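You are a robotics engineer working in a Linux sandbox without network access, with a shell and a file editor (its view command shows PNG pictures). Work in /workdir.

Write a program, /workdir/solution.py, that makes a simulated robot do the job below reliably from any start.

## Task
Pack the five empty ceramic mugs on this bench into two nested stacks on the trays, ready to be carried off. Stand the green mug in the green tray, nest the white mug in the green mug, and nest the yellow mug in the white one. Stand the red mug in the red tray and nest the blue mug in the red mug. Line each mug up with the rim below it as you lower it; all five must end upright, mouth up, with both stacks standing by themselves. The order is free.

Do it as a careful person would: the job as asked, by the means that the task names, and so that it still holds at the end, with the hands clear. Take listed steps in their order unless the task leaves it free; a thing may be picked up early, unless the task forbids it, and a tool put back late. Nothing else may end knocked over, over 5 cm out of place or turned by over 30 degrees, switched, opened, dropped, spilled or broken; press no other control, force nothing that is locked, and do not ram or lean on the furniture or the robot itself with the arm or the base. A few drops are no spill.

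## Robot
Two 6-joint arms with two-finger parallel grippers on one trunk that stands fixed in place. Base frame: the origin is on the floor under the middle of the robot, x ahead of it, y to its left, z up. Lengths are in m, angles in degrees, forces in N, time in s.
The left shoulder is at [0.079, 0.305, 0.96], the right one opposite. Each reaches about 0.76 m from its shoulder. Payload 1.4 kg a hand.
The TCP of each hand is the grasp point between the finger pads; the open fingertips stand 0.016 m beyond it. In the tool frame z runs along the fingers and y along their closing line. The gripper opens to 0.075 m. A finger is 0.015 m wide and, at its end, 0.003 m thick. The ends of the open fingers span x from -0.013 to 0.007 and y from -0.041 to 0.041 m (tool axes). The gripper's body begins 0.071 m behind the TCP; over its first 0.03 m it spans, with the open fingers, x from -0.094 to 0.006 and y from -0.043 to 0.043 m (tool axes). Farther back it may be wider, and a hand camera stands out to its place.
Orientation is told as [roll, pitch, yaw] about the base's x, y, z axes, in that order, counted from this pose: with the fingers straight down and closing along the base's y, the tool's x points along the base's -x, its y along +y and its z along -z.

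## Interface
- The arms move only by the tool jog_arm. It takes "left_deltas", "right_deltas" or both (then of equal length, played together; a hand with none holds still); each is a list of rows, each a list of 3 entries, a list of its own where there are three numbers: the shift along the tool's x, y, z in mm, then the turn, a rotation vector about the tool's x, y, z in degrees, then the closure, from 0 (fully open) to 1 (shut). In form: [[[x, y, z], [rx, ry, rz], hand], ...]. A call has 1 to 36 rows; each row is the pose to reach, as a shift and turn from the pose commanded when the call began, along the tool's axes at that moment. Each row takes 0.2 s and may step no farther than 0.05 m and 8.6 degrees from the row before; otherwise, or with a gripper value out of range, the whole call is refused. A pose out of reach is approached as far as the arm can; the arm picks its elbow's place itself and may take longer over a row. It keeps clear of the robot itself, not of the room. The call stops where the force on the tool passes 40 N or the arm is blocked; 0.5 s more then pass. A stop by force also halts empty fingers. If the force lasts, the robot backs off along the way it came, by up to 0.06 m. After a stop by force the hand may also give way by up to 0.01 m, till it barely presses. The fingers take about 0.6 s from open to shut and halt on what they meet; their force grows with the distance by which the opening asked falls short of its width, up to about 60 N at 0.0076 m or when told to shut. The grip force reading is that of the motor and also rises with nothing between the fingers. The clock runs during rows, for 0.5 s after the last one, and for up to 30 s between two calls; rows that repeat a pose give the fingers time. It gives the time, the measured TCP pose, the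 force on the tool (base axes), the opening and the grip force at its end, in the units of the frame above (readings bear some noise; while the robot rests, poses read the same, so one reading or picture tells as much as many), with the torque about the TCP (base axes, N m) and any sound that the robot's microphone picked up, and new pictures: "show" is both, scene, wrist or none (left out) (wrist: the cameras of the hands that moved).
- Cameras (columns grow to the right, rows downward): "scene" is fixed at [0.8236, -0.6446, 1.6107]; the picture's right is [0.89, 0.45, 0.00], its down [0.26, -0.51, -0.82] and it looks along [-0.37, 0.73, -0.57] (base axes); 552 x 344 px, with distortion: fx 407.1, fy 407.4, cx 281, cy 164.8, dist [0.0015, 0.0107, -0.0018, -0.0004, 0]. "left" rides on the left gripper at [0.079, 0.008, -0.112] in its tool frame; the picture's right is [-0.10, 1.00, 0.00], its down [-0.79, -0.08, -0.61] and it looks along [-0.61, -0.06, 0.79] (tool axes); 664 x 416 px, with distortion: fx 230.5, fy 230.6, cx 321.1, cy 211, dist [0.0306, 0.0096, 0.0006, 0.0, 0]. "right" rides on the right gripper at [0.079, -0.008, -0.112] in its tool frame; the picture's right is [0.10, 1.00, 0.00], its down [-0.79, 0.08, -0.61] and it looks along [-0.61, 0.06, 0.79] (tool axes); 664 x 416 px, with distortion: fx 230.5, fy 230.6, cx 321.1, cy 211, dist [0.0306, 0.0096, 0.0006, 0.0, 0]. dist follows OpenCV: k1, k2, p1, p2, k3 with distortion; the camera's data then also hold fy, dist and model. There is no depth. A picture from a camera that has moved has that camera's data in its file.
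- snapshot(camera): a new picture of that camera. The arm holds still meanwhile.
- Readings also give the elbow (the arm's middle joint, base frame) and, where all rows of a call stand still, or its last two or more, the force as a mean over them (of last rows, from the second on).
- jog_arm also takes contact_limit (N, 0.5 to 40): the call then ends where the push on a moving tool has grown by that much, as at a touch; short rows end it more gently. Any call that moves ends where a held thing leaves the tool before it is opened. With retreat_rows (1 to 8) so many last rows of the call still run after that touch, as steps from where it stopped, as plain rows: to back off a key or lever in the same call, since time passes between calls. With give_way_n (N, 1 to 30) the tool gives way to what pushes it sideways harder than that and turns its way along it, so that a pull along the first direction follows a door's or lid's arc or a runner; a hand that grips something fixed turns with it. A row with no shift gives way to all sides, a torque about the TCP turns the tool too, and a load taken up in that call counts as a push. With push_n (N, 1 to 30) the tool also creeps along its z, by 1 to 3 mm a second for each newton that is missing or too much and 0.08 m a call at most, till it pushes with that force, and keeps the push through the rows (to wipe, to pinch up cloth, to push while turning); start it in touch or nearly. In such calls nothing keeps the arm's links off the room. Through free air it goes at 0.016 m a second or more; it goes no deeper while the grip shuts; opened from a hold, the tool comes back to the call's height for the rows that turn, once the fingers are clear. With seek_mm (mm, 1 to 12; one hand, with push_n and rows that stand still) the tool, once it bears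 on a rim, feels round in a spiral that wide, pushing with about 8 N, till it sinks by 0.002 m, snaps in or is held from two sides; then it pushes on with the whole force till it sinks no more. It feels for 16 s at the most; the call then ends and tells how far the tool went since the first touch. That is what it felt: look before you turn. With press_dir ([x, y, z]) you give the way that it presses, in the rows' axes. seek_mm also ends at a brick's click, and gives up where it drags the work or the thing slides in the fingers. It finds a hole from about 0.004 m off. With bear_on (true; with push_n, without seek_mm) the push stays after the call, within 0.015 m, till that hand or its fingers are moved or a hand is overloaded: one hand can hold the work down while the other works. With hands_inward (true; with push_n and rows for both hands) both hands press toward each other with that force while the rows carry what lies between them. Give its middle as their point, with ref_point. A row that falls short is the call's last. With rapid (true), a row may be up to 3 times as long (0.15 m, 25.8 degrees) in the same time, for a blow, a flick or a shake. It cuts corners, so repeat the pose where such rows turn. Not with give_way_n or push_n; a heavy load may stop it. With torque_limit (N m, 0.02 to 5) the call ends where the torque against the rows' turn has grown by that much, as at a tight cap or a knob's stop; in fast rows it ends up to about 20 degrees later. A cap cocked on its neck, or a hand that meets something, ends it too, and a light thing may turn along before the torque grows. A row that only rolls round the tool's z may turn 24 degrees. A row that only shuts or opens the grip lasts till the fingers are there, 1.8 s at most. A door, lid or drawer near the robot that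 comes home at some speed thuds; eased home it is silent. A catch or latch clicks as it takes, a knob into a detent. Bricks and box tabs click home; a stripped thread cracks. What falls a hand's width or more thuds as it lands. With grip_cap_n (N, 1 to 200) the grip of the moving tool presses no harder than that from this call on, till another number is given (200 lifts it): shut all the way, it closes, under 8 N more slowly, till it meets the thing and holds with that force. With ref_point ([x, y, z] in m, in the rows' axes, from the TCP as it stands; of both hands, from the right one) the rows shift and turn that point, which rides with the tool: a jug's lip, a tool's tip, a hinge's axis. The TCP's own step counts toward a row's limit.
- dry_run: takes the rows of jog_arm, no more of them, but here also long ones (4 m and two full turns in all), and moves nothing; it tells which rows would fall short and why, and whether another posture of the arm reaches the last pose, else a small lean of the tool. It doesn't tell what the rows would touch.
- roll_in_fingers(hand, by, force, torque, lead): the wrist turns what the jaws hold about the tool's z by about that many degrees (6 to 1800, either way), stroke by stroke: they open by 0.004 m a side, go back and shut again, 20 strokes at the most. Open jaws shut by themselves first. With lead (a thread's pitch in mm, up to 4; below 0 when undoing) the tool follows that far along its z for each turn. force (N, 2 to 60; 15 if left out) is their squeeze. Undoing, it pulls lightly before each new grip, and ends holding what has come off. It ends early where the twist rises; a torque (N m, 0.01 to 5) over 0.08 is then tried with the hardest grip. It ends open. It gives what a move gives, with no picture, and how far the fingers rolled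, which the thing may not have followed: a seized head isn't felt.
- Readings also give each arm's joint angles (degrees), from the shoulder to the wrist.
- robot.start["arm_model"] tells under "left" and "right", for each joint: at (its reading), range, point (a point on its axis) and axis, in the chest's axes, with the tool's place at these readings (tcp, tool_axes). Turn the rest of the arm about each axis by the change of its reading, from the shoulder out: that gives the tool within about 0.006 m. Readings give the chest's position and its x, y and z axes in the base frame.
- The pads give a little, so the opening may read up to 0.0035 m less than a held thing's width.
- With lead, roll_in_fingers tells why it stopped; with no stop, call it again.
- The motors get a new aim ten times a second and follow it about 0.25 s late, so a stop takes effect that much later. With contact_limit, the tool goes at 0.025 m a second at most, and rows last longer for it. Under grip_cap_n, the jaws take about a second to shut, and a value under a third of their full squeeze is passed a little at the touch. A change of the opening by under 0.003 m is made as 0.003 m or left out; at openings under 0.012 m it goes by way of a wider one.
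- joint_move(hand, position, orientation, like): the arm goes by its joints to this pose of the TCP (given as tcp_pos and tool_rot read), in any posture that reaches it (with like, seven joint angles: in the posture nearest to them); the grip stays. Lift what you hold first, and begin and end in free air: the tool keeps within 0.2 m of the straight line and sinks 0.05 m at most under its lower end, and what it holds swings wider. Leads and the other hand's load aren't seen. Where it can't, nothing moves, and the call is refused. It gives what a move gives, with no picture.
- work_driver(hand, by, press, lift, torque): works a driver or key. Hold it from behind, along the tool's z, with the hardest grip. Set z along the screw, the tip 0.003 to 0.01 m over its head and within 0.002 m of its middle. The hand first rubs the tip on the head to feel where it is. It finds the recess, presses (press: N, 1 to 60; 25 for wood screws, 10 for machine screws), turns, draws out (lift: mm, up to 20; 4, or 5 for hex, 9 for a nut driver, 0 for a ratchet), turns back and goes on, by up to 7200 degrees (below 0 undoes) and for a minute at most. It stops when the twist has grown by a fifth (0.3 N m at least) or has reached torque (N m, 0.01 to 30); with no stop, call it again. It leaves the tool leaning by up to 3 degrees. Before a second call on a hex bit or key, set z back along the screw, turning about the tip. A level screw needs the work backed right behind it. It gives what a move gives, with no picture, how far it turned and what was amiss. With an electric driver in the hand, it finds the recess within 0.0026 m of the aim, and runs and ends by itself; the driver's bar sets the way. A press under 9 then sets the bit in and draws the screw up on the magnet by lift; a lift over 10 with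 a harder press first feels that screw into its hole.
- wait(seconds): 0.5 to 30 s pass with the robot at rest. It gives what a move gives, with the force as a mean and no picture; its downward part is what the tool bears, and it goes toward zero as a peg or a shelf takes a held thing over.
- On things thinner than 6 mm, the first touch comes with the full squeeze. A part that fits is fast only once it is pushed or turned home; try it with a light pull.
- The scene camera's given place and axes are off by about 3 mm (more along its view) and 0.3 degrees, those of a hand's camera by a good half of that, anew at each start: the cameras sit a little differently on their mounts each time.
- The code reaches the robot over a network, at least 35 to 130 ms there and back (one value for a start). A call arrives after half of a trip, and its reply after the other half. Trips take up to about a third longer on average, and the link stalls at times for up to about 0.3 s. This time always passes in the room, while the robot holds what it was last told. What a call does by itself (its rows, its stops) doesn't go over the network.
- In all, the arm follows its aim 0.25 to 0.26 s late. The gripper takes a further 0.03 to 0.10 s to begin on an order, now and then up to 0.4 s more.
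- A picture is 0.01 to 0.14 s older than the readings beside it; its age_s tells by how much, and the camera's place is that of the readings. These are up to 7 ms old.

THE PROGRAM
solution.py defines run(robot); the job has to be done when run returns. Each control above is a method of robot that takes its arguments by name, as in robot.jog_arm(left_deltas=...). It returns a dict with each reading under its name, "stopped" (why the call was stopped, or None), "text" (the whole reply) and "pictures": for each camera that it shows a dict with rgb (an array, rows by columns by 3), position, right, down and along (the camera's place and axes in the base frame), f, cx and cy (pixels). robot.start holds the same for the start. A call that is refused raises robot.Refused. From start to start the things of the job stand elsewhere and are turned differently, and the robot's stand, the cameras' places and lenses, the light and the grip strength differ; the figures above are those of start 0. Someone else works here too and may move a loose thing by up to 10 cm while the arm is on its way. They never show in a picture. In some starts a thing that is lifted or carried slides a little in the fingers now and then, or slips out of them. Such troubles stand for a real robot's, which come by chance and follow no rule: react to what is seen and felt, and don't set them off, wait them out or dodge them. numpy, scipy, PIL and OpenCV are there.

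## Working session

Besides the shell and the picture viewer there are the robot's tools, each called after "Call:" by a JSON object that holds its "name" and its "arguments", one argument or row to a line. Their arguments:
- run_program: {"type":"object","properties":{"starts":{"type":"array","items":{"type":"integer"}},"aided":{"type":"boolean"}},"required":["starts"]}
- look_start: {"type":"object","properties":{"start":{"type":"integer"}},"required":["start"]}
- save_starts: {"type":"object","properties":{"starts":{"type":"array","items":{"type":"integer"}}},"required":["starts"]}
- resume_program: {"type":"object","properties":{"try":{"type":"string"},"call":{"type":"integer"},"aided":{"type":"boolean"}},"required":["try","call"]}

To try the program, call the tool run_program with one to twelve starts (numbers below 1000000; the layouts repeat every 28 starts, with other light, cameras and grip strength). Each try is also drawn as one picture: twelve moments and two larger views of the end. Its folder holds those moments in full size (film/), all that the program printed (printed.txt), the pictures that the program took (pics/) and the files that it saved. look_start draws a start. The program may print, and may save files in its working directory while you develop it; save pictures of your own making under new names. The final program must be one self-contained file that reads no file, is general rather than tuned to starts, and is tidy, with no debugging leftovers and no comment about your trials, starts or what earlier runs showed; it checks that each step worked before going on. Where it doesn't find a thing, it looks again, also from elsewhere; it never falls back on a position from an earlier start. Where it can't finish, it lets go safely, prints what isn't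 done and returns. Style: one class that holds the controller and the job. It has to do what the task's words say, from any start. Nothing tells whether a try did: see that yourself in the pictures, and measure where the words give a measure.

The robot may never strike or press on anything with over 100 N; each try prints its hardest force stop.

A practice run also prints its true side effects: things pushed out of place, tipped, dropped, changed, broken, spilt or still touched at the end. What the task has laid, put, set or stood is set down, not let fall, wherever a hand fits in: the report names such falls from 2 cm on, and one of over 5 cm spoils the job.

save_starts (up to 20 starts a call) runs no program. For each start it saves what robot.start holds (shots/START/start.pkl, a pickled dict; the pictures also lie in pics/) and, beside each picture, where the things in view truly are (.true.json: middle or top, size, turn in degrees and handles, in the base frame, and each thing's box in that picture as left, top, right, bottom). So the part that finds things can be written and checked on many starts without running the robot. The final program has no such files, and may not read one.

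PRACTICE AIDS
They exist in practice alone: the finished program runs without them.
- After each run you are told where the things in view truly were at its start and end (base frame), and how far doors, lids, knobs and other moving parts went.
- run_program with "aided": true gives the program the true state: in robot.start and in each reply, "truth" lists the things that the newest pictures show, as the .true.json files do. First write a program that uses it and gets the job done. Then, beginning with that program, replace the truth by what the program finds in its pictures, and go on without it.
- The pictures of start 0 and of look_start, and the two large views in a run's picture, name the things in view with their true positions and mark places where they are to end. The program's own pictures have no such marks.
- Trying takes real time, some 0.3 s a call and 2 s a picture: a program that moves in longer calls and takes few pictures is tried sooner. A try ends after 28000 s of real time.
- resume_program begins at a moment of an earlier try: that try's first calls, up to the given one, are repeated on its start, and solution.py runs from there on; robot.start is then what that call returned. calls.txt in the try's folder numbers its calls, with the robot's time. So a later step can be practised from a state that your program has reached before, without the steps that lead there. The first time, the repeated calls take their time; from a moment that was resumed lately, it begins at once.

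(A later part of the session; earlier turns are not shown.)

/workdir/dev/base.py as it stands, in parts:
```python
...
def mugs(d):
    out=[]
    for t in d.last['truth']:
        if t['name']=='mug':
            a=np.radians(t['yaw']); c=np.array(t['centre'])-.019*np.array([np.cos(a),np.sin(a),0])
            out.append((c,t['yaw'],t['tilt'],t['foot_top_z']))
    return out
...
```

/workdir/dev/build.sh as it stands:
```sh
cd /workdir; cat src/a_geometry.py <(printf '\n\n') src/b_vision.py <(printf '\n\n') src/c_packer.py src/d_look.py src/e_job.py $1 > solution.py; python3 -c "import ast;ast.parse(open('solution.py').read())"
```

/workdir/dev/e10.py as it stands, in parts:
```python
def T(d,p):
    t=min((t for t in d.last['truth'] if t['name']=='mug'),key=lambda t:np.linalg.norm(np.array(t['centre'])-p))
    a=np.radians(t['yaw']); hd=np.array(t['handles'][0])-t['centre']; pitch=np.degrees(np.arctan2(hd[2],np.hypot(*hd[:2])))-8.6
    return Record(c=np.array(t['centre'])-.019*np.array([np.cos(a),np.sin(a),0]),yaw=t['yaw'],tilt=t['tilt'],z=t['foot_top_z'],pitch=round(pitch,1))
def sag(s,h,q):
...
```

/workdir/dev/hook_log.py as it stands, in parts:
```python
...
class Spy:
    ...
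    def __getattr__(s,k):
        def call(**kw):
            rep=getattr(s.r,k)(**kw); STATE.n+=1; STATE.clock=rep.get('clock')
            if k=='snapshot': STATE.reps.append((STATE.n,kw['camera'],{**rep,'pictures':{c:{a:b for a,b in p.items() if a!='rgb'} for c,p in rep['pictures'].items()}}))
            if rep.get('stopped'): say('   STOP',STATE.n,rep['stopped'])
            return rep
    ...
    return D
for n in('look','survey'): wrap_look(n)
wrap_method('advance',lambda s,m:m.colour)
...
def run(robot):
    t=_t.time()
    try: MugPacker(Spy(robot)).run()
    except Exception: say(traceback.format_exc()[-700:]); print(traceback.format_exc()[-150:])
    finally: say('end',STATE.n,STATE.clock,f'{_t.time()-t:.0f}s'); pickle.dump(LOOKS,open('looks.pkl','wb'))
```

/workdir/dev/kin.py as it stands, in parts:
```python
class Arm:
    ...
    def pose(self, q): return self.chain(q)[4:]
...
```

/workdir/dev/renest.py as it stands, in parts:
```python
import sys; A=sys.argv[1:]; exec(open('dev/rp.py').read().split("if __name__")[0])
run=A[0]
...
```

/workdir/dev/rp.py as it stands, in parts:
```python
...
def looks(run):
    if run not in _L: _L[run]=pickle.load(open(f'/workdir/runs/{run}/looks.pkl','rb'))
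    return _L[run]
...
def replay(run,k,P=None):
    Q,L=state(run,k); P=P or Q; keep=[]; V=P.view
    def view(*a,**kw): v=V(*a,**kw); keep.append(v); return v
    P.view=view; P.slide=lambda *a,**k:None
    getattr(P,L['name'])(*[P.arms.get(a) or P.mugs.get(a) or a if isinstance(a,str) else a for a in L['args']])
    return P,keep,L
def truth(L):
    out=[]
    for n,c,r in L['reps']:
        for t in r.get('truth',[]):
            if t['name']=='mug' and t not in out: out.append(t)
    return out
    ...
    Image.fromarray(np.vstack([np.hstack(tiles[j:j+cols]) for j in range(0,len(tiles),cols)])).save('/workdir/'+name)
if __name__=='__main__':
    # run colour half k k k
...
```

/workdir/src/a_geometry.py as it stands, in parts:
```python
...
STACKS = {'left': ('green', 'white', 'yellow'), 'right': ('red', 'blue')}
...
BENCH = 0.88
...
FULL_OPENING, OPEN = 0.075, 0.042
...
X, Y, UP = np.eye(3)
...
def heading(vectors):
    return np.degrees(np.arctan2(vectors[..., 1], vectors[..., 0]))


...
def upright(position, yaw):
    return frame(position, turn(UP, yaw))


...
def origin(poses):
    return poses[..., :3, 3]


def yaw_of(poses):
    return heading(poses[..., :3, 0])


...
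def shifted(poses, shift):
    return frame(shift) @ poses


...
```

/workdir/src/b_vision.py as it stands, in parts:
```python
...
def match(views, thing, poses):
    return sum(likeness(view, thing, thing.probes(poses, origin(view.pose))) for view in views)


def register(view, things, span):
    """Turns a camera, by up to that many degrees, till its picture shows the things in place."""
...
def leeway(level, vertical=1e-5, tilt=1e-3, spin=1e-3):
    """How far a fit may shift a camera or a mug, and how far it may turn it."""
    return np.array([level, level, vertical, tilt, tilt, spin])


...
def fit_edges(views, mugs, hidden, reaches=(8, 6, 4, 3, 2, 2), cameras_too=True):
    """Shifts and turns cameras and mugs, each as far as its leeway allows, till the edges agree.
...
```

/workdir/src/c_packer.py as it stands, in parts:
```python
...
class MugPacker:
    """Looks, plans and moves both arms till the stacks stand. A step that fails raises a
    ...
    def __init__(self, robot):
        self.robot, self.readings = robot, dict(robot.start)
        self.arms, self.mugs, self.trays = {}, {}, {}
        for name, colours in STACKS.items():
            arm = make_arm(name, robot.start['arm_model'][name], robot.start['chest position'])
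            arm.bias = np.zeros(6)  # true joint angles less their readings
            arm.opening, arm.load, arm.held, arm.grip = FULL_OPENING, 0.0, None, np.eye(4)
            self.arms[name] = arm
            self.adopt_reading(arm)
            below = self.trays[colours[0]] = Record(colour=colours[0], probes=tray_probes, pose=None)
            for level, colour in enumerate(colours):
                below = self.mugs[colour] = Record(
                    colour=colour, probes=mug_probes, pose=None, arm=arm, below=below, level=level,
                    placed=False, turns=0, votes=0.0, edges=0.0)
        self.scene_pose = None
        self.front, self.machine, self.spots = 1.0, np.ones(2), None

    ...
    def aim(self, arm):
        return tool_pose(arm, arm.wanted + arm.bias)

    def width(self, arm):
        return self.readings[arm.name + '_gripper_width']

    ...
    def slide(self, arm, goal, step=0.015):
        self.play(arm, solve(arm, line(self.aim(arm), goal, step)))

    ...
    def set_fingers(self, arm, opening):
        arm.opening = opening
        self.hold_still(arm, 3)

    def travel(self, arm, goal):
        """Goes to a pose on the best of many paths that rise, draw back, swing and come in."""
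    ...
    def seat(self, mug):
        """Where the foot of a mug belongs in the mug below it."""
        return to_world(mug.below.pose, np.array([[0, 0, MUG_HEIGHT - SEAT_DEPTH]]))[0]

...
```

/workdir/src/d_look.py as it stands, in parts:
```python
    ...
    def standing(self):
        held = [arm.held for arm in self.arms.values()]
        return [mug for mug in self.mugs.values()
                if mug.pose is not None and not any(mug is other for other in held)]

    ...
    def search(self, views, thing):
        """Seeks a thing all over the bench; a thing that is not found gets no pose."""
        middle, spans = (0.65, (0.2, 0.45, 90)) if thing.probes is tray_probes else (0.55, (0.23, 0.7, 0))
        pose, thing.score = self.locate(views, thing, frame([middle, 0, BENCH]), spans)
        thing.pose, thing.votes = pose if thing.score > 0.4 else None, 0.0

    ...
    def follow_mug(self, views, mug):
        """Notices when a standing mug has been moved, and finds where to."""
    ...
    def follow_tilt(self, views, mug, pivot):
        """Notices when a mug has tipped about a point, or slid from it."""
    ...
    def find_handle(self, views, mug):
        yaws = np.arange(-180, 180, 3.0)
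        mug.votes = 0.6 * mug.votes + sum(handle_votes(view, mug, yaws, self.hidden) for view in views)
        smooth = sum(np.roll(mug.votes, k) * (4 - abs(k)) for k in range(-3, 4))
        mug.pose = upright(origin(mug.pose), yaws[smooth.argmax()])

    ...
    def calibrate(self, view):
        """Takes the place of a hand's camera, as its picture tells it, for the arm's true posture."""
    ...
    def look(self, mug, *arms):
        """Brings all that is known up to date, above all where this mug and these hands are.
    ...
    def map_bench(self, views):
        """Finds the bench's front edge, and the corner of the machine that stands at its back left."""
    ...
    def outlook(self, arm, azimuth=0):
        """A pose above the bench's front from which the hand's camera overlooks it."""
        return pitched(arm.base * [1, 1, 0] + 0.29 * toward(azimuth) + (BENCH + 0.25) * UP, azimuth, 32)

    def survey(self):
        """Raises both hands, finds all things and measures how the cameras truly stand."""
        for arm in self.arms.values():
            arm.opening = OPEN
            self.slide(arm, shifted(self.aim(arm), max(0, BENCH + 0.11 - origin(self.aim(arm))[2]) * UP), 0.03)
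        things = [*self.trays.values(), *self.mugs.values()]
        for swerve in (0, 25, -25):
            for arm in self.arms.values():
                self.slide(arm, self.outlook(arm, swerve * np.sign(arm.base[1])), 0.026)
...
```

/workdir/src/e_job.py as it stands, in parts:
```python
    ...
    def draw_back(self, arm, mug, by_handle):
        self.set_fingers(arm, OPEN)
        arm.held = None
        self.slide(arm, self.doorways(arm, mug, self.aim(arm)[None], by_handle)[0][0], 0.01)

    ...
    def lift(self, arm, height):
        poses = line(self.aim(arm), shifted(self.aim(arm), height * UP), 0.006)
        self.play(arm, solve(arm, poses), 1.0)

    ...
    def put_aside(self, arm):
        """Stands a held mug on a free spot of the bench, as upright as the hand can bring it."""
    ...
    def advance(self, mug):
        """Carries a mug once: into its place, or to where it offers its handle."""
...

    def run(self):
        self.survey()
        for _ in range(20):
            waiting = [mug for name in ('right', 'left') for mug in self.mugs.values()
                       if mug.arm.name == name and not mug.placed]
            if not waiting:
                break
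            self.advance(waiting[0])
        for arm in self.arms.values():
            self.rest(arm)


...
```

```bash
cd /workdir; python3 - <<'EOF'
import sys; sys.argv=sys.argv[:1]; exec(open('dev/rp.py').read().split("if __name__")[0])
for r in('017_start1','017_start5'): print([(t['centre'],t['tilt'],t['foot_top_z']) for t in truth(looks(r)[-1])])
L=looks('017_start1')[33]; print([t for n,c,r in L['reps'][:1] for t in r['truth'] if 'tray' in t['name'] or t['centre' if 'centre' in t else 'top'][2]>.93])
p='src/d_look.py'; s=open(p).read()
a=s.index("    def survey(self)")
s=s[:a]+'''    def overlook(self, swerve):
        """Pictures from all three cameras, with both hands raised and turned out by that much."""
        for arm in self.arms.values():
            goal = self.outlook(arm, swerve * np.sign(arm.base[1]))
            if self.spots is None:
                self.slide(arm, shifted(self.aim(arm), max(0, BENCH + 0.11 - origin(self.aim(arm))[2]) * UP), 0.03)
                self.slide(arm, goal, 0.026)
            else:
                self.travel(arm, goal)
        return [self.view(camera) for camera in ('scene', *self.arms)]

    def survey(self):
        """Finds all things and measures how the cameras truly stand."""
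        things = [*self.trays.values(), *self.mugs.values()]
        for swerve in (0, 25, -25):
            scene, *wrists = views = self.overlook(swerve)
            for thing in things:
                self.search([scene], thing)
            for view in wrists:
                register(view, [thing for thing in things if thing.pose is not None], 7)
                view.leeway = leeway(0.012, 0.012, 3, 3)
            for _ in range(2):
                for thing in things:
                    self.search(views, thing)
                for mug in self.standing():
                    mug.leeway = leeway(0.02)
                if self.standing():
                    fit_edges(views, self.standing(), self.hidden)
            if all(thing.pose is not None for thing in things):
                break
        else:
            missing = [thing.colour for thing in things if thing.pose is None]
            raise RuntimeError('a mug or tray is not to be seen: ' + ', '.join(missing))
        self.scene_pose = scene.pose
        for view in wrists:
            self.calibrate(view)
        self.map_bench(views)
        for mug in self.mugs.values():
            self.find_handle(views, mug)

    def seek(self, views, mug):
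        """Seeks a mug that is not where it was: on the bench, and on the mug that it belongs in."""
        self.search(views, mug)
        if mug.pose is not None:
            mug.leeway = leeway(0.01)
            fit_edges(views, [mug], self.hidden, cameras_too=False)
            self.find_handle(views, mug)
        elif mug.level and mug.below.placed:
            mug.pose = upright(self.seat(mug), heading(mug.arm.base - self.seat(mug)))
            self.follow_tilt(views, mug, self.seat(mug))
            if match(views, mug, mug.pose[None])[0] < 0.4:
                mug.pose = None

    def review(self):
        """Checks with both hands clear that every mug is where it is thought to be."""
        for swerve in (0, -25, 25):
            _, *wrists = views = self.overlook(swerve)
            for view in wrists:
                register(view, self.standing() + list(self.trays.values()), 3)
            for mug in self.standing():
                self.follow_mug(views, mug)
                mug.leeway = leeway(0.002)
            fit_edges(views, self.standing(), self.hidden)
            for view in wrists:
                self.calibrate(view)
            for mug in self.mugs.values():
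                if mug.pose is None or match(views, mug, mug.pose[None])[0] < 0.1:
                    mug.placed = False
                    self.seek(views, mug)
            if len(self.standing()) == len(self.mugs):
                return
        missing = [mug.colour for mug in self.mugs.values() if mug.pose is None]
        raise RuntimeError('a mug is not to be seen: ' + ', '.join(missing))
'''
open(p,'w').write(s)
p='src/c_packer.py'; s=open(p).read()
s=s.replace("arm.opening, arm.load, arm.held, arm.grip = FULL_OPENING,","arm.opening, arm.load, arm.held, arm.grip = OPEN,").replace("placed=False, turns=0,","placed=False, turns=0, failures=0,")
open(p,'w').write(s)
p='src/e_job.py'; s=open(p).read()
a=s.index("    def run(self)")
s=s[:a]+'''    def recover(self):
        """Empties both hands after a step has failed, and looks where everything is."""
        for arm in self.arms.values():
            if arm.held and self.width(arm) < 0.002:
                mug, arm.load = arm.held, 0.0
                mug.pose = upright(origin(mug.pose) * [1, 1, 0] + BENCH * UP, yaw_of(mug.pose))
                self.draw_back(arm, mug, False)
                mug.pose = None
            elif arm.held:
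                self.lift(arm, 0.02)
                self.look(arm.held, arm)
                self.put_aside(arm)
            elif arm.opening != OPEN:
                self.set_fingers(arm, OPEN)
        self.review()

    def next_mug(self):
        """The lowest mug of a stack that is not in its place; one that has failed less comes first."""
        lowest = [[colour for colour in STACKS[name] if not self.mugs[colour].placed][:1]
                  for name in ('right', 'left')]
        return min((self.mugs[colour] for colour in sum(lowest, [])),
                   key=lambda mug: mug.failures, default=None)

    def run(self):
        self.survey()
        failed = False
        for _ in range(24):
            mug = None
            try:
                if failed:
                    self.recover()
                failed, mug = False, self.next_mug()
                if mug:
                    self.advance(mug)
                    continue
                self.review()
                if not self.next_mug():
                    return
            except RuntimeError as trouble:
                print('Trying again:', trouble)
                failed = True
                if mug:
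                    mug.failures += 1
                self.troubles = getattr(self, 'troubles', 0) + 1
                if self.troubles > 4:
                    raise


def run(robot):
    MugPacker(robot).run()
'''
open(p,'w').write(s)
p='dev/hook_log.py'; s=open(p).read(); s=s.replace("('look','survey')","('look','survey','review')"); open(p,'w').write(s)
p='dev/rp.py'; s=open(p).read(); s=s.replace("P.slide=lambda *a,**k:None","P.slide=P.travel=lambda *a,**k:None"); open(p,'w').write(s)
p='dev/hook_log.py'; s=open(p).read()
s=s.replace("if k=='snapshot': STATE.reps.append((STATE.n,kw['camera'],{**rep,","if k=='snapshot': STATE.reps.append((STATE.n,kw['camera'],{**rep,'_readings':{a:b for a,b in STATE.P.readings.items() if a not in('pictures','text','truth')},")
s=s.replace("    try: MugPacker(Spy(robot)).run()","    STATE.P=MugPacker(Spy(robot))\n    try: STATE.P.run()")
open(p,'w').write(s)
p='dev/rp.py'; s=open(p).read()
s=s.replace("    def view(*a,**kw): v=V(*a,**kw)","    def view(*a,**kw):\n        P.readings.update([r for r in P.robot.reps if r[1]==a[0]][0][2].get('_readings',{})); v=V(*a,**kw)"); open(p,'w').write(s)
EOF
bash dev/build.sh dev/hook_log.py
```

```text
[([0.633, 0.196, 0.933], 1, [0.884, 0.981]), ([0.633, 0.195, 1.024], 1, [0.975, 1.073]), ([0.632, 0.193, 1.116], 1, [1.067, 1.164]), ([0.661, -0.125, 0.931], 0, [0.884, 0.979]), ([0.661, -0.124, 1.023], 1, [0.975, 1.071])]
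[([0.701, 0.154, 0.931], 0, [0.884, 0.979]), ([0.7, 0.151, 1.023], 1, [0.975, 1.071]), ([0.699, 0.151, 1.114], 2, [1.065, 1.163]), ([0.602, -0.154, 0.931], 0, [0.884, 0.979]), ([0.602, -0.154, 1.023], 1, [0.975, 1.071])]
[{'name': 'mug', 'centre': [0.633, 0.196, 0.933], 'size': [0.116, 0.078, 0.095], 'yaw': 169.0, 'tilt': 1, 'foot_top_z': [0.884, 0.981], 'handles': [[0.58, 0.206, 0.941]]}, {'name': 'passed tray', 'top': [0.65, 0.192, 0.884], 'size': [0.208, 0.148], 'yaw': 0.0}, {'name': 'mug', 'centre': [0.661, -0.125, 0.931], 'size': [0.116, 0.078, 0.095], 'yaw': -162.0, 'tilt': 0, 'foot_top_z': [0.884, 0.979], 'handles': [[0.61, -0.141, 0.939]]}, {'name': 'repair tray', 'top': [0.67, -0.12, 0.883], 'size': [0.208, 0.148], 'yaw': -2.0}, {'name': 'mug', 'centre': [0.661, -0.124, 1.023], 'size': [0.116, 0.078, 0.095], 'yaw': -164.0, 'tilt': 1, 'foot_top_z': [0.975, 1.071], 'handles': [[0.61, -0.139, 1.032]]}, {'name': 'passed tray', 'centre': [0.65, 0.192, 0.896], 'size': [0.22, 0.16, 0.03], 'yaw': 0.0, 'tilt': 1, 'foot_top_z': [0.88, 0.912]}, {'name': 'record cleaner pump button', 'centre': [0.682, 0.325, 1.014], 'handles': [[0.682, 0.325, 1.017]], 'moves': 'slides', 'axis': [0.0, 0.0, -1.0], 'now': -0.0, 'shut_open': [0.0, 0.003]}, {'name': 'record cleaner vacuum switch', 'centre': [0.672, 0.385, 1.022], 'handles': [[0.67, 0.385, 1.025]], 'moves': 'turns', 'axis': [0.0, 1.0, 0.0], 'pivot': [0.677, 0.385, 1.01], 'now': -0.0, 'shut_open': [0.0, 50.0]}, {'name': 'velvet lips', 'centre': [0.761, 0.325, 1.034], 'moves': 'slides', 'axis': [0.0, 0.0, -1.0], 'now': -0.0, 'shut_open': [0.0, 0.005]}, {'name': 'suction wand', 'centre': [0.8, 0.326, 1.043], 'handles': [[0.757, 0.325, 1.043]], 'moves': 'turns', 'axis': [0.0, 0.0, -1.0], 'pivot': [0.857, 0.325, 1.03], 'now': 0.0, 'shut_open':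 [0.0, 85.0]}, {'name': 'repair tray', 'centre': [0.67, -0.12, 0.895], 'size': [0.22, 0.16, 0.03], 'yaw': -2.0, 'tilt': 0, 'foot_top_z': [0.88, 0.91]}, {'name': 'distilled water beaker', 'centre': [0.907, 0.087, 0.945], 'size': [0.072, 0.072, 0.13], 'yaw': 0.0, 'tilt': 0, 'foot_top_z': [0.88, 1.01]}, {'name': 'record cleaner platter', 'centre': [0.842, 0.525, 1.019], 'moves': 'turns', 'axis': [0.0, 0.0, -1.0], 'pivot': [0.842, 0.525, 1.01], 'now': 0.0, 'shut_open': [0.0, 360.0]}, {'name': 'dusty record', 'centre': [0.842, 0.525, 1.027], 'size': [0.3, 0.3, 0.002], 'yaw': 0.0, 'tilt': 0, 'foot_top_z': [1.026, 1.028]}]
```

Call:
{"name": "run_program", "arguments": {
  "starts": [0,2,4,6],
  "aided": true
}}

```text
start 0: the program ran to its end; ended at 548 s after 361 calls; force stops 0; side effects: none; picture: runs/018_start0/film.png
truly, at the start (base frame, m): mug middle [0.44, 0.273, 0.927], turned -4.0 degrees; passed tray top [0.682, 0.371, 0.883], turned -22.0 degrees; mug middle [0.452, 0.528, 0.927], turned 114.0 degrees; mug middle [0.514, 0.151, 0.927], turned 154.0 degrees; mug middle [0.458, -0.044, 0.927], turned 53.0 degrees; repair tray top [0.745, 0.04, 0.883], turned -7.0 degrees; mug middle [0.665, -0.141, 0.927], turned 86.0 degrees; record bench beige drawer middle [0.555, 0.605, 0.757], slid to 0.0 (shut 0.0, open 0.34); passed tray middle [0.682, 0.371, 0.895], turned -22.0 degrees; record bench black drawer middle [0.555, 0.025, 0.757], slid to 0.0 (shut 0.0, open 0.34)
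truly, at the end (base frame, m): mug middle [0.663, 0.37, 0.931], turned -173.0 degrees; passed tray top [0.682, 0.371, 0.883], turned -22.0 degrees; mug middle [0.663, 0.371, 1.023], turned -177.0 degrees; mug middle [0.661, 0.368, 1.114], turned -175.0 degrees; mug middle [0.703, 0.017, 0.931], turned -154.0 degrees; repair tray top [0.745, 0.04, 0.883], turned -7.0 degrees; mug middle [0.702, 0.017, 1.023], turned -154.0 degrees; record cleaner pump button middle [0.682, 0.525, 1.014], slid to -0.0 (shut 0.0, open 0.003); record cleaner vacuum switch middle [0.672, 0.585, 1.022], turned to -0.0 degrees (shut 0.0, open 50.0); passed tray middle [0.682, 0.371, 0.895], turned -22.0 degrees
truly, parts that move: record bench beige drawer slides from 0 (shut) to 340 (open) mm: 0 at the start, 0 to 0 on the way, 0 at the end; record bench black drawer slides from 0 (shut) to 340 (open) mm: 0 at the start, 0 to 0 on the way, 0 at the end; record cleaner pump button slides from 0 (shut) to 3 (open) mm: -0 at the start, -0 to -0 on the way, -0 at the end; record cleaner vacuum switch turns from 0 (shut) to 50 (open) degrees: -0 at the start, -0 to -0 on the way, -0 at the end; velvet lips slides from 0 (shut) to 5 (open) mm: -0 at the start, -0 to -0 on the way, -0 at the end; suction wand turns from 0 (shut) to 85 (open) degrees: 0 at the start, 0 to 0 on the way, 0 at the end; record cleaner platter turns from 0 (shut) to 360 (open) degrees: 0 at the start, 0 to 0 on the way, 0 at the end; record cleaner motor switch turns from 0 (shut) to 50 (open) degrees: -0 at the start, -0 to -0 on the way, -0 at the end
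Trying again: a mug is not to be seen: green, red
Trying again: a mug is not to be seen: green, red
Trying again: a mug is not to be seen: green, red
Trying again: a mug is not to be seen: green, red
Trying again: a mug is not to be seen: green, red
.py", line 1175, in review
    raise RuntimeError('a mug is not to be seen: ' + ', '.join(missing))
RuntimeError: a mug is not to be seen: green, red

start 2: the program ran to its end; ended at 641 s after 412 calls; force stops 0; side effects: none; picture: runs/018_start2/film.png
truly, at the start (base frame, m): mug middle [0.541, 0.065, 0.927], turned -65.0 degrees; passed tray top [0.806, 0.082, 0.883], turned 0.0 degrees; mug middle [0.615, 0.248, 0.927], turned -6.0 degrees; mug middle [0.617, -0.096, 0.927], turned -175.0 degrees; mug middle [0.533, -0.242, 0.927], turned 103.0 degrees; repair tray top [0.732, -0.253, 0.883], turned 178.0 degrees; mug middle [0.568, -0.467, 0.927], turned 163.0 degrees; record bench beige drawer middle [0.655, 0.405, 0.757], slid to 0.0 (shut 0.0, open 0.34); record bench black drawer middle [0.655, -0.175, 0.757], slid to 0.0 (shut 0.0, open 0.34); repair tray middle [0.732, -0.253, 0.895], turned 178.0 degrees; record cleaner pump button middle [0.782, 0.325, 1.014], slid to -0.0 (shut 0.0, open 0.003)
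truly, at the end (base frame, m): mug middle [0.751, 0.108, 0.931], turned 166.0 degrees; passed tray top [0.806, 0.082, 0.883], turned 0.0 degrees; mug middle [0.752, 0.108, 1.023], turned 164.0 degrees; mug middle [0.752, 0.109, 1.113], turned 161.0 degrees; mug middle [0.716, -0.261, 0.931], turned -173.0 degrees; mug middle [0.715, -0.259, 1.023], turned -179.0 degrees; velvet brush middle [0.607, 0.705, 0.896], turned -90.0 degrees
truly, parts that move: record bench beige drawer slides from 0 (shut) to 340 (open) mm: 0 at the start, 0 to 0 on the way, 0 at the end; record bench black drawer slides from 0 (shut) to 340 (open) mm: 0 at the start, 0 to 0 on the way, 0 at the end; record cleaner pump button slides from 0 (shut) to 3 (open) mm: -0 at the start, -0 to -0 on the way, -0 at the end; record cleaner vacuum switch turns from 0 (shut) to 50 (open) degrees: -0 at the start, -0 to -0 on the way, -0 at the end; velvet lips slides from 0 (shut) to 5 (open) mm: -0 at the start, -0 to -0 on the way, -0 at the end; suction wand turns from 0 (shut) to 85 (open) degrees: 0 at the start, 0 to 0 on the way, 0 at the end; record cleaner platter turns from 0 (shut) to 360 (open) degrees: 0 at the start, 0 to 0 on the way, 0 at the end
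Trying again: a mug is not to be seen: green, red
Trying again: a mug is not to be seen: green, red
Trying again: a mug is not to be seen: green, red
Trying again: a mug is not to be seen: green, red
Trying again: a mug is not to be seen: green, red
.py", line 1175, in review
    raise RuntimeError('a mug is not to be seen: ' + ', '.join(missing))
RuntimeError: a mug is not to be seen: green, red

start 4: the program ran to its end; ended at 636 s after 406 calls; force stops 0; side effects: none; picture: runs/018_start4/film.png
truly, at the start (base frame, m): mug middle [0.435, 0.046, 0.927], turned 7.0 degrees; passed tray top [0.695, 0.096, 0.883], turned 149.0 degrees; mug middle [0.472, 0.202, 0.927], turned -14.0 degrees; mug middle [0.498, -0.092, 0.927], turned 3.0 degrees; mug middle [0.488, -0.259, 0.927], turned -177.0 degrees; repair tray top [0.788, -0.232, 0.883], turned -1.0 degrees; mug middle [0.503, -0.396, 0.927], turned 97.0 degrees; record bench beige drawer middle [0.555, 0.405, 0.757], slid to 0.0 (shut 0.0, open 0.34); record bench black drawer middle [0.555, -0.175, 0.757], slid to 0.0 (shut 0.0, open 0.34); record cleaner pump button middle [0.682, 0.325, 1.014], slid to -0.0 (shut 0.0, open 0.003); passed tray middle [0.695, 0.096, 0.895], turned 149.0 degrees
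truly, at the end (base frame, m): mug middle [0.669, 0.092, 0.931], turned 179.0 degrees; passed tray top [0.695, 0.096, 0.883], turned 149.0 degrees; mug middle [0.67, 0.098, 1.023], turned 161.0 degrees; mug middle [0.668, 0.096, 1.114], turned 162.0 degrees; mug middle [0.761, -0.241, 0.931], turned -178.0 degrees; repair tray top [0.788, -0.232, 0.883], turned -1.0 degrees; mug middle [0.76, -0.242, 1.023], turned -175.0 degrees; record cleaner vacuum switch middle [0.672, 0.385, 1.022], turned to -0.0 degrees (shut 0.0, open 50.0); record cleaner pump button middle [0.682, 0.325, 1.014], slid to -0.0 (shut 0.0, open 0.003); velvet brush middle [0.507, 0.705, 0.896], turned -90.0 degrees; record bench beige drawer middle [0.555, 0.405, 0.757], slid to 0.0 (shut 0.0, open 0.34)
truly, parts that move: record bench beige drawer slides from 0 (shut) to 340 (open) mm: 0 at the start, 0 to 0 on the way, 0 at the end; record bench black drawer slides from 0 (shut) to 340 (open) mm: 0 at the start, 0 to 0 on the way, 0 at the end; record cleaner pump button slides from 0 (shut) to 3 (open) mm: -0 at the start, -0 to -0 on the way, -0 at the end; velvet lips slides from 0 (shut) to 5 (open) mm: -0 at the start, -0 to -0 on the way, -0 at the end; record cleaner vacuum switch turns from 0 (shut) to 50 (open) degrees: -0 at the start, -0 to -0 on the way, -0 at the end; suction wand turns from 0 (shut) to 85 (open) degrees: 0 at the start, 0 to 0 on the way, 0 at the end
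Trying again: a mug is not to be seen: green, red
Trying again: a mug is not to be seen: green, red
Trying again: a mug is not to be seen: green, red
Trying again: a mug is not to be seen: green, red
Trying again: a mug is not to be seen: green, red
.py", line 1175, in review
    raise RuntimeError('a mug is not to be seen: ' + ', '.join(missing))
RuntimeError: a mug is not to be seen: green, red

start 6: the program ran to its end; ended at 335 s after 219 calls; force stops 0; side effects: mug2 tipped; picture: runs/018_start6/film.png
truly, at the start (base frame, m): mug middle [0.397, 0.252, 0.927], turned 180.0 degrees; passed tray top [0.6, 0.131, 0.883], turned 0.0 degrees; mug middle [0.524, 0.294, 0.927], turned -69.0 degrees; mug middle [0.452, -0.049, 0.927], turned 176.0 degrees; mug middle [0.404, -0.231, 0.927], turned -143.0 degrees; repair tray top [0.639, -0.167, 0.883], turned -93.0 degrees; mug middle [0.558, -0.339, 0.927], turned 0.0 degrees; record bench beige drawer middle [0.505, 0.555, 0.757], slid to 0.0 (shut 0.0, open 0.34); passed tray middle [0.6, 0.131, 0.895], turned 0.0 degrees; repair tray middle [0.639, -0.167, 0.895], turned -93.0 degrees; record bench black drawer middle [0.505, -0.025, 0.757], slid to 0.0 (shut 0.0, open 0.34)
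truly, at the end (base frame, m): mug middle [0.585, 0.132, 0.931], turned 163.0 degrees; passed tray top [0.6, 0.131, 0.883], turned 0.0 degrees; mug middle [0.521, 0.342, 0.911], turned 95.0 degrees; mug middle [0.452, -0.049, 0.927], turned 176.0 degrees; mug middle [0.635, -0.173, 0.931], turned -153.0 degrees; repair tray top [0.639, -0.167, 0.883], turned -93.0 degrees; mug middle [0.633, -0.17, 1.023], turned -165.0 degrees; record cleaner pump button middle [0.632, 0.475, 1.014], slid to -0.0 (shut 0.0, open 0.003); record cleaner vacuum switch middle [0.622, 0.535, 1.022], turned to -0.0 degrees (shut 0.0, open 50.0); record bench beige drawer middle [0.505, 0.555, 0.757], slid to 0.0 (shut 0.0, open 0.34); suction wand middle [0.75, 0.476, 1.043], turned to 0.0 degrees (shut 0.0, open 85.0)
truly, parts that move: record bench beige drawer slides from 0 (shut) to 340 (open) mm: 0 at the start, 0 to 0 on the way, 0 at the end; record bench black drawer slides from 0 (shut) to 340 (open) mm: 0 at the start, 0 to 0 on the way, 0 at the end; record cleaner pump button slides from 0 (shut) to 3 (open) mm: -0 at the start, -0 to -0 on the way, -0 at the end; record cleaner vacuum switch turns from 0 (shut) to 50 (open) degrees: -0 at the start, -0 to -0 on the way, -0 at the end; suction wand turns from 0 (shut) to 85 (open) degrees: 0 at the start, 0 to 0 on the way, 0 at the end; velvet lips slides from 0 (shut) to 5 (open) mm: -0 at the start, -0 to -0 on the way, -0 at the end; record cleaner platter turns from 0 (shut) to 360 (open) degrees: 0 at the start, 0 to 0 on the way, 0 at the end
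Trying again: stopped in row 19 (left hand): the held thing left the tool; the commanded pose is now the measured one
Trying again: a mug is not to be seen: green, red
Trying again: a mug is not to be seen: green, red
Trying again: a mug is not to be seen: green, red
Trying again: a mug is not to be seen: green, red
.py", line 1175, in review
    raise RuntimeError('a mug is not to be seen: ' + ', '.join(missing))
RuntimeError: a mug is not to be seen: green, red
```

```bash
cd /workdir; for s in 0 2 4 6; do echo == $s; grep -n 'STOP\|^end\|put_aside\|recover$\|! [a-z]* ' runs/018_start$s/log.txt | cut -c1-150 | head -6; grep -c advance runs/018_start$s/log.txt; done; grep -v 'lower\|let_go\|set_down' runs/018_start6/log.txt | cut -c1-150 | head -64; cat dev/rp.py | sed -n 8,32p
```

```text
== 0
112:     ! recover a mug is not to be seen: green, red
115:     ! recover a mug is not to be seen: green, red
118:     ! recover a mug is not to be seen: green, red
121:     ! recover a mug is not to be seen: green, red
132:  File "solution.py", line 1360, in recover
142:end 361 None 844s
9
== 2
126:     ! recover a mug is not to be seen: green, red
129:     ! recover a mug is not to be seen: green, red
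132:     ! recover a mug is not to be seen: green, red
135:     ! recover a mug is not to be seen: green, red
146:  File "solution.py", line 1360, in recover
156:end 412 None 997s
10
== 4
131:     ! recover a mug is not to be seen: green, red
134:     ! recover a mug is not to be seen: green, red
137:     ! recover a mug is not to be seen: green, red
140:     ! recover a mug is not to be seen: green, red
151:  File "solution.py", line 1360, in recover
161:end 406 None 962s
11
== 6
62:   STOP 157 stopped in row 19 (left hand): the held thing left the tool; the commanded pose is now the measured one
63:     ! advance stopped in row 19 (left hand): the held thing left the tool; the commanded pose is now the measured one
66:     ! recover a mug is not to be seen: green, red
69:     ! recover a mug is not to be seen: green, red
72:     ! recover a mug is not to be seen: green, red
75:     ! recover a mug is not to be seen: green, red
7
  7 survey#0 18s
  7 advance red
 10  look#1 1s
 14  look#2 1s
 17  pick right handle pitch 55 at [ 41.6 -21.3] yaw -141 to [ 64.6 -16.3] yaw -155
 21   look#3 1s red~20mm/1° held w13.6 tilt1.4 z20 e92 pitch56
 24  look#4 1s red~231mm/15° held w13.6 tilt2.0 z42 e61 pitch56
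 32   look#5 1s red~3mm/2°
 32 advance blue
 35  look#6 1s
 39  look#7 1s
 39  pick right rim pitch 35 at [ 53.7 -33.2] yaw 0 to [ 45.6 -33.2] yaw 115
 43   look#8 2s blue~18mm/2° held w6.2 tilt1.6 z17 e103 pitch34
 47  look#9 1s blue~78mm/116° held w6.2 tilt0.8 z22 e94 pitch34
 57   look#10 1s
 57 advance blue
 60  look#11 1s
 64  look#12 1s
 66  pick right handle pitch 55 at [ 45.7 -33.3] yaw 120 to [ 64.6 -15.7] yaw -166
 70   look#13 1s blue~28mm/2° held w13.6 tilt2.0 z28 e50 pitch55
 73  look#14 1s blue~254mm/70° held w13.3 tilt8.0 z121 e104 pitch63 blue-seat [-12.9 -15.   26.7] t8.0
 76  look#15 1s blue~19mm/7° held w13.3 tilt1.7 z119 e105 pitch63 blue-seat [ 4.  -6.7 25. ] t1.7
 76  nest 
 76   watch 
 82   look#16 2s red~4mm/0° blue~15mm/4° held w13.3 tilt1.7 z109 e127 pitch64 blue-seat [-0.5  5.6 14.5] t1.7
 88   look#17 3s blue~8mm/3° held w13.3 tilt0.5 z104 e131 pitch64 blue-seat [-0.3 -0.9  9.8] t0.5
 93   look#18 3s blue~12mm/0° held w13.3 tilt0.4 z92 e101 pitch63 blue-seat [ 0.3  0.  -2.3] t0.4
 98   look#19 2s blue-seat [-0.2  0.4 -1.6] t0.7
 98 advance green
102  look#20 1s
106  look#21 1s
106  pick left handle pitch 55 at [41.2 25.7] yaw -180 to [59.7 13.5] yaw 163
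110   look#22 1s green~19mm/1° held w13.6 tilt1.1 z19 e57 pitch55
113  look#23 1s green~224mm/17° held w13.6 tilt0.1 z53 e54 pitch53
121   look#24 1s
121 advance white
124  look#25 1s
129  look#26 1s
129  pick left rim pitch 25 at [51.4 31.6] yaw -69 to [51.4 31.6] yaw -148
133   look#27 1s white~32mm/1° held w5.7 tilt0.5 z32 e45 pitch26
136  look#28 1s white~16mm/80° held w5.1 tilt1.4 z17 e42 pitch23
145   look#29 1s
145 advance white
148  look#30 1s
152  look#31 1s
152  pick left handle pitch 55 at [51.3 31.4] yaw -147 to [59.8 13.3] yaw 163
156   look#32 1s white~15mm/2° held w13.8 tilt1.8 z15 e68 pitch56
   STOP 157 stopped in row 19 (left hand): the held thing left the tool; the commanded pose is now the measured one
     ! advance stopped in row 19 (left hand): the held thing left the tool; the commanded pose is now the measured one
157 recover 
174  review#33 6s
     ! recover a mug is not to be seen: green, red
174 recover 
189  review#34 5s white~3mm/0°
     ! recover a mug is not to be seen: green, red
189 recover 
204  review#35 5s
     ! recover a mug is not to be seen: green, red
204 recover 
219  review#36 5s
     ! recover a mug is not to be seen: green, red
Traceback (most recent call last):
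  File "solution.py", line 1457, in run
    try: STATE.P.run()
class Rb:
    def __init__(s,run,reps): s.run=run; s.reps=list(reps)
    def snapshot(s,camera):
        k=[i for i,r in enumerate(s.reps) if r[1]==camera][0]; n,c,r=s.reps[k]
        if sum(r[1]==camera for r in s.reps)>1: s.reps.pop(k)
        order=[q[0] for L in looks(s.run) for q in L['reps']]
        f=[x for x in sorted(glob.glob(f'/workdir/runs/{s.run}/pics/*.png'),key=lambda x:int(x.split('/')[-1].split('_')[0])) if '/000_' not in x][order.index(n):]
        assert c in f[0].split('/')[-1]
        return {**r,'pictures':{c:{**r['pictures'][c],'rgb':np.array(Image.open(f[0]).convert('RGB'))}}}
def state(run,k,which='before'):
    L=looks(run)[k]; P=MugPacker.__new__(MugPacker); vars(P).update(pickle.loads(L[which])); P.robot=Rb(run,L['reps'])
    for t in [*P.mugs.values(),*P.trays.values()]: t.probes=globals()[t.probes]
    return P,L
def replay(run,k,P=None):
    Q,L=state(run,k); P=P or Q; keep=[]; V=P.view
    def view(*a,**kw):
        P.readings.update([r for r in P.robot.reps if r[1]==a[0]][0][2].get('_readings',{})); v=V(*a,**kw); keep.append(v); return v
    P.view=view; P.slide=P.travel=lambda *a,**k:None
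    getattr(P,L['name'])(*[P.arms.get(a) or P.mugs.get(a) or a if isinstance(a,str) else a for a in L['args']])
    return P,keep,L
def truth(L):
    out=[]
    for n,c,r in L['reps']:
```

```bash
cd /workdir && ls && ls src dev runs && wc -l src/* && cat dev/build.sh
```

```text
dev
pics
runs
shots
solution.py
src
start0
dev:
base.py
both.sh
build.sh
chroma.pkl
chroma.py
chroma2.py
crop.py
e1.py
e10.py
e2.py
e3.py
e4.py
e5.py
e6.py
e7.py
e8.py
e9.py
fit.pkl
hook_log.py
hook_survey.py
kin.py
lay.py
m0.png
m18.png
m27.png
m9.png
maps.py
model.py
mont.py
nesterr.py
renest.py
rp.py
s.png
sheet.py
sim.py
sv0.png
sv1.png
sv11.png
sv12.png
sv13.png
sv2.png
sv21.png
sv25.png
sv3.png
sv5.png
sv7.png
sv9.png
t.py
thandle.py
trueposes.pkl
truthviews.py
tsurvey.py
vis0.py
z.png
z.py

runs:
003_start0
004_start6
005_start6
006_start6
007_start6
008_start6
009_start17
009_start27
009_start4
010_start23
010_start27
010_start32
010_start4
011_start27
012_start4
013_start4
014_start4
015_start0
015_start1
015_start11
015_start12
015_start13
015_start2
015_start21
015_start25
015_start3
015_start5
015_start7
015_start9
016_start1
016_start5
017_start1
017_start5
018_start0
018_start2
018_start4
018_start6

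src:
a_geometry.py
b_vision.py
c_packer.py
d_look.py
e_job.py
  268 src/a_geometry.py
  266 src/b_vision.py
  358 src/c_packer.py
  279 src/d_look.py
  220 src/e_job.py
 1391 total
cd /workdir; cat src/a_geometry.py <(printf '\n\n') src/b_vision.py <(printf '\n\n') src/c_packer.py src/d_look.py src/e_job.py $1 > solution.py; python3 -c "import ast;ast.parse(open('solution.py').read())"
```

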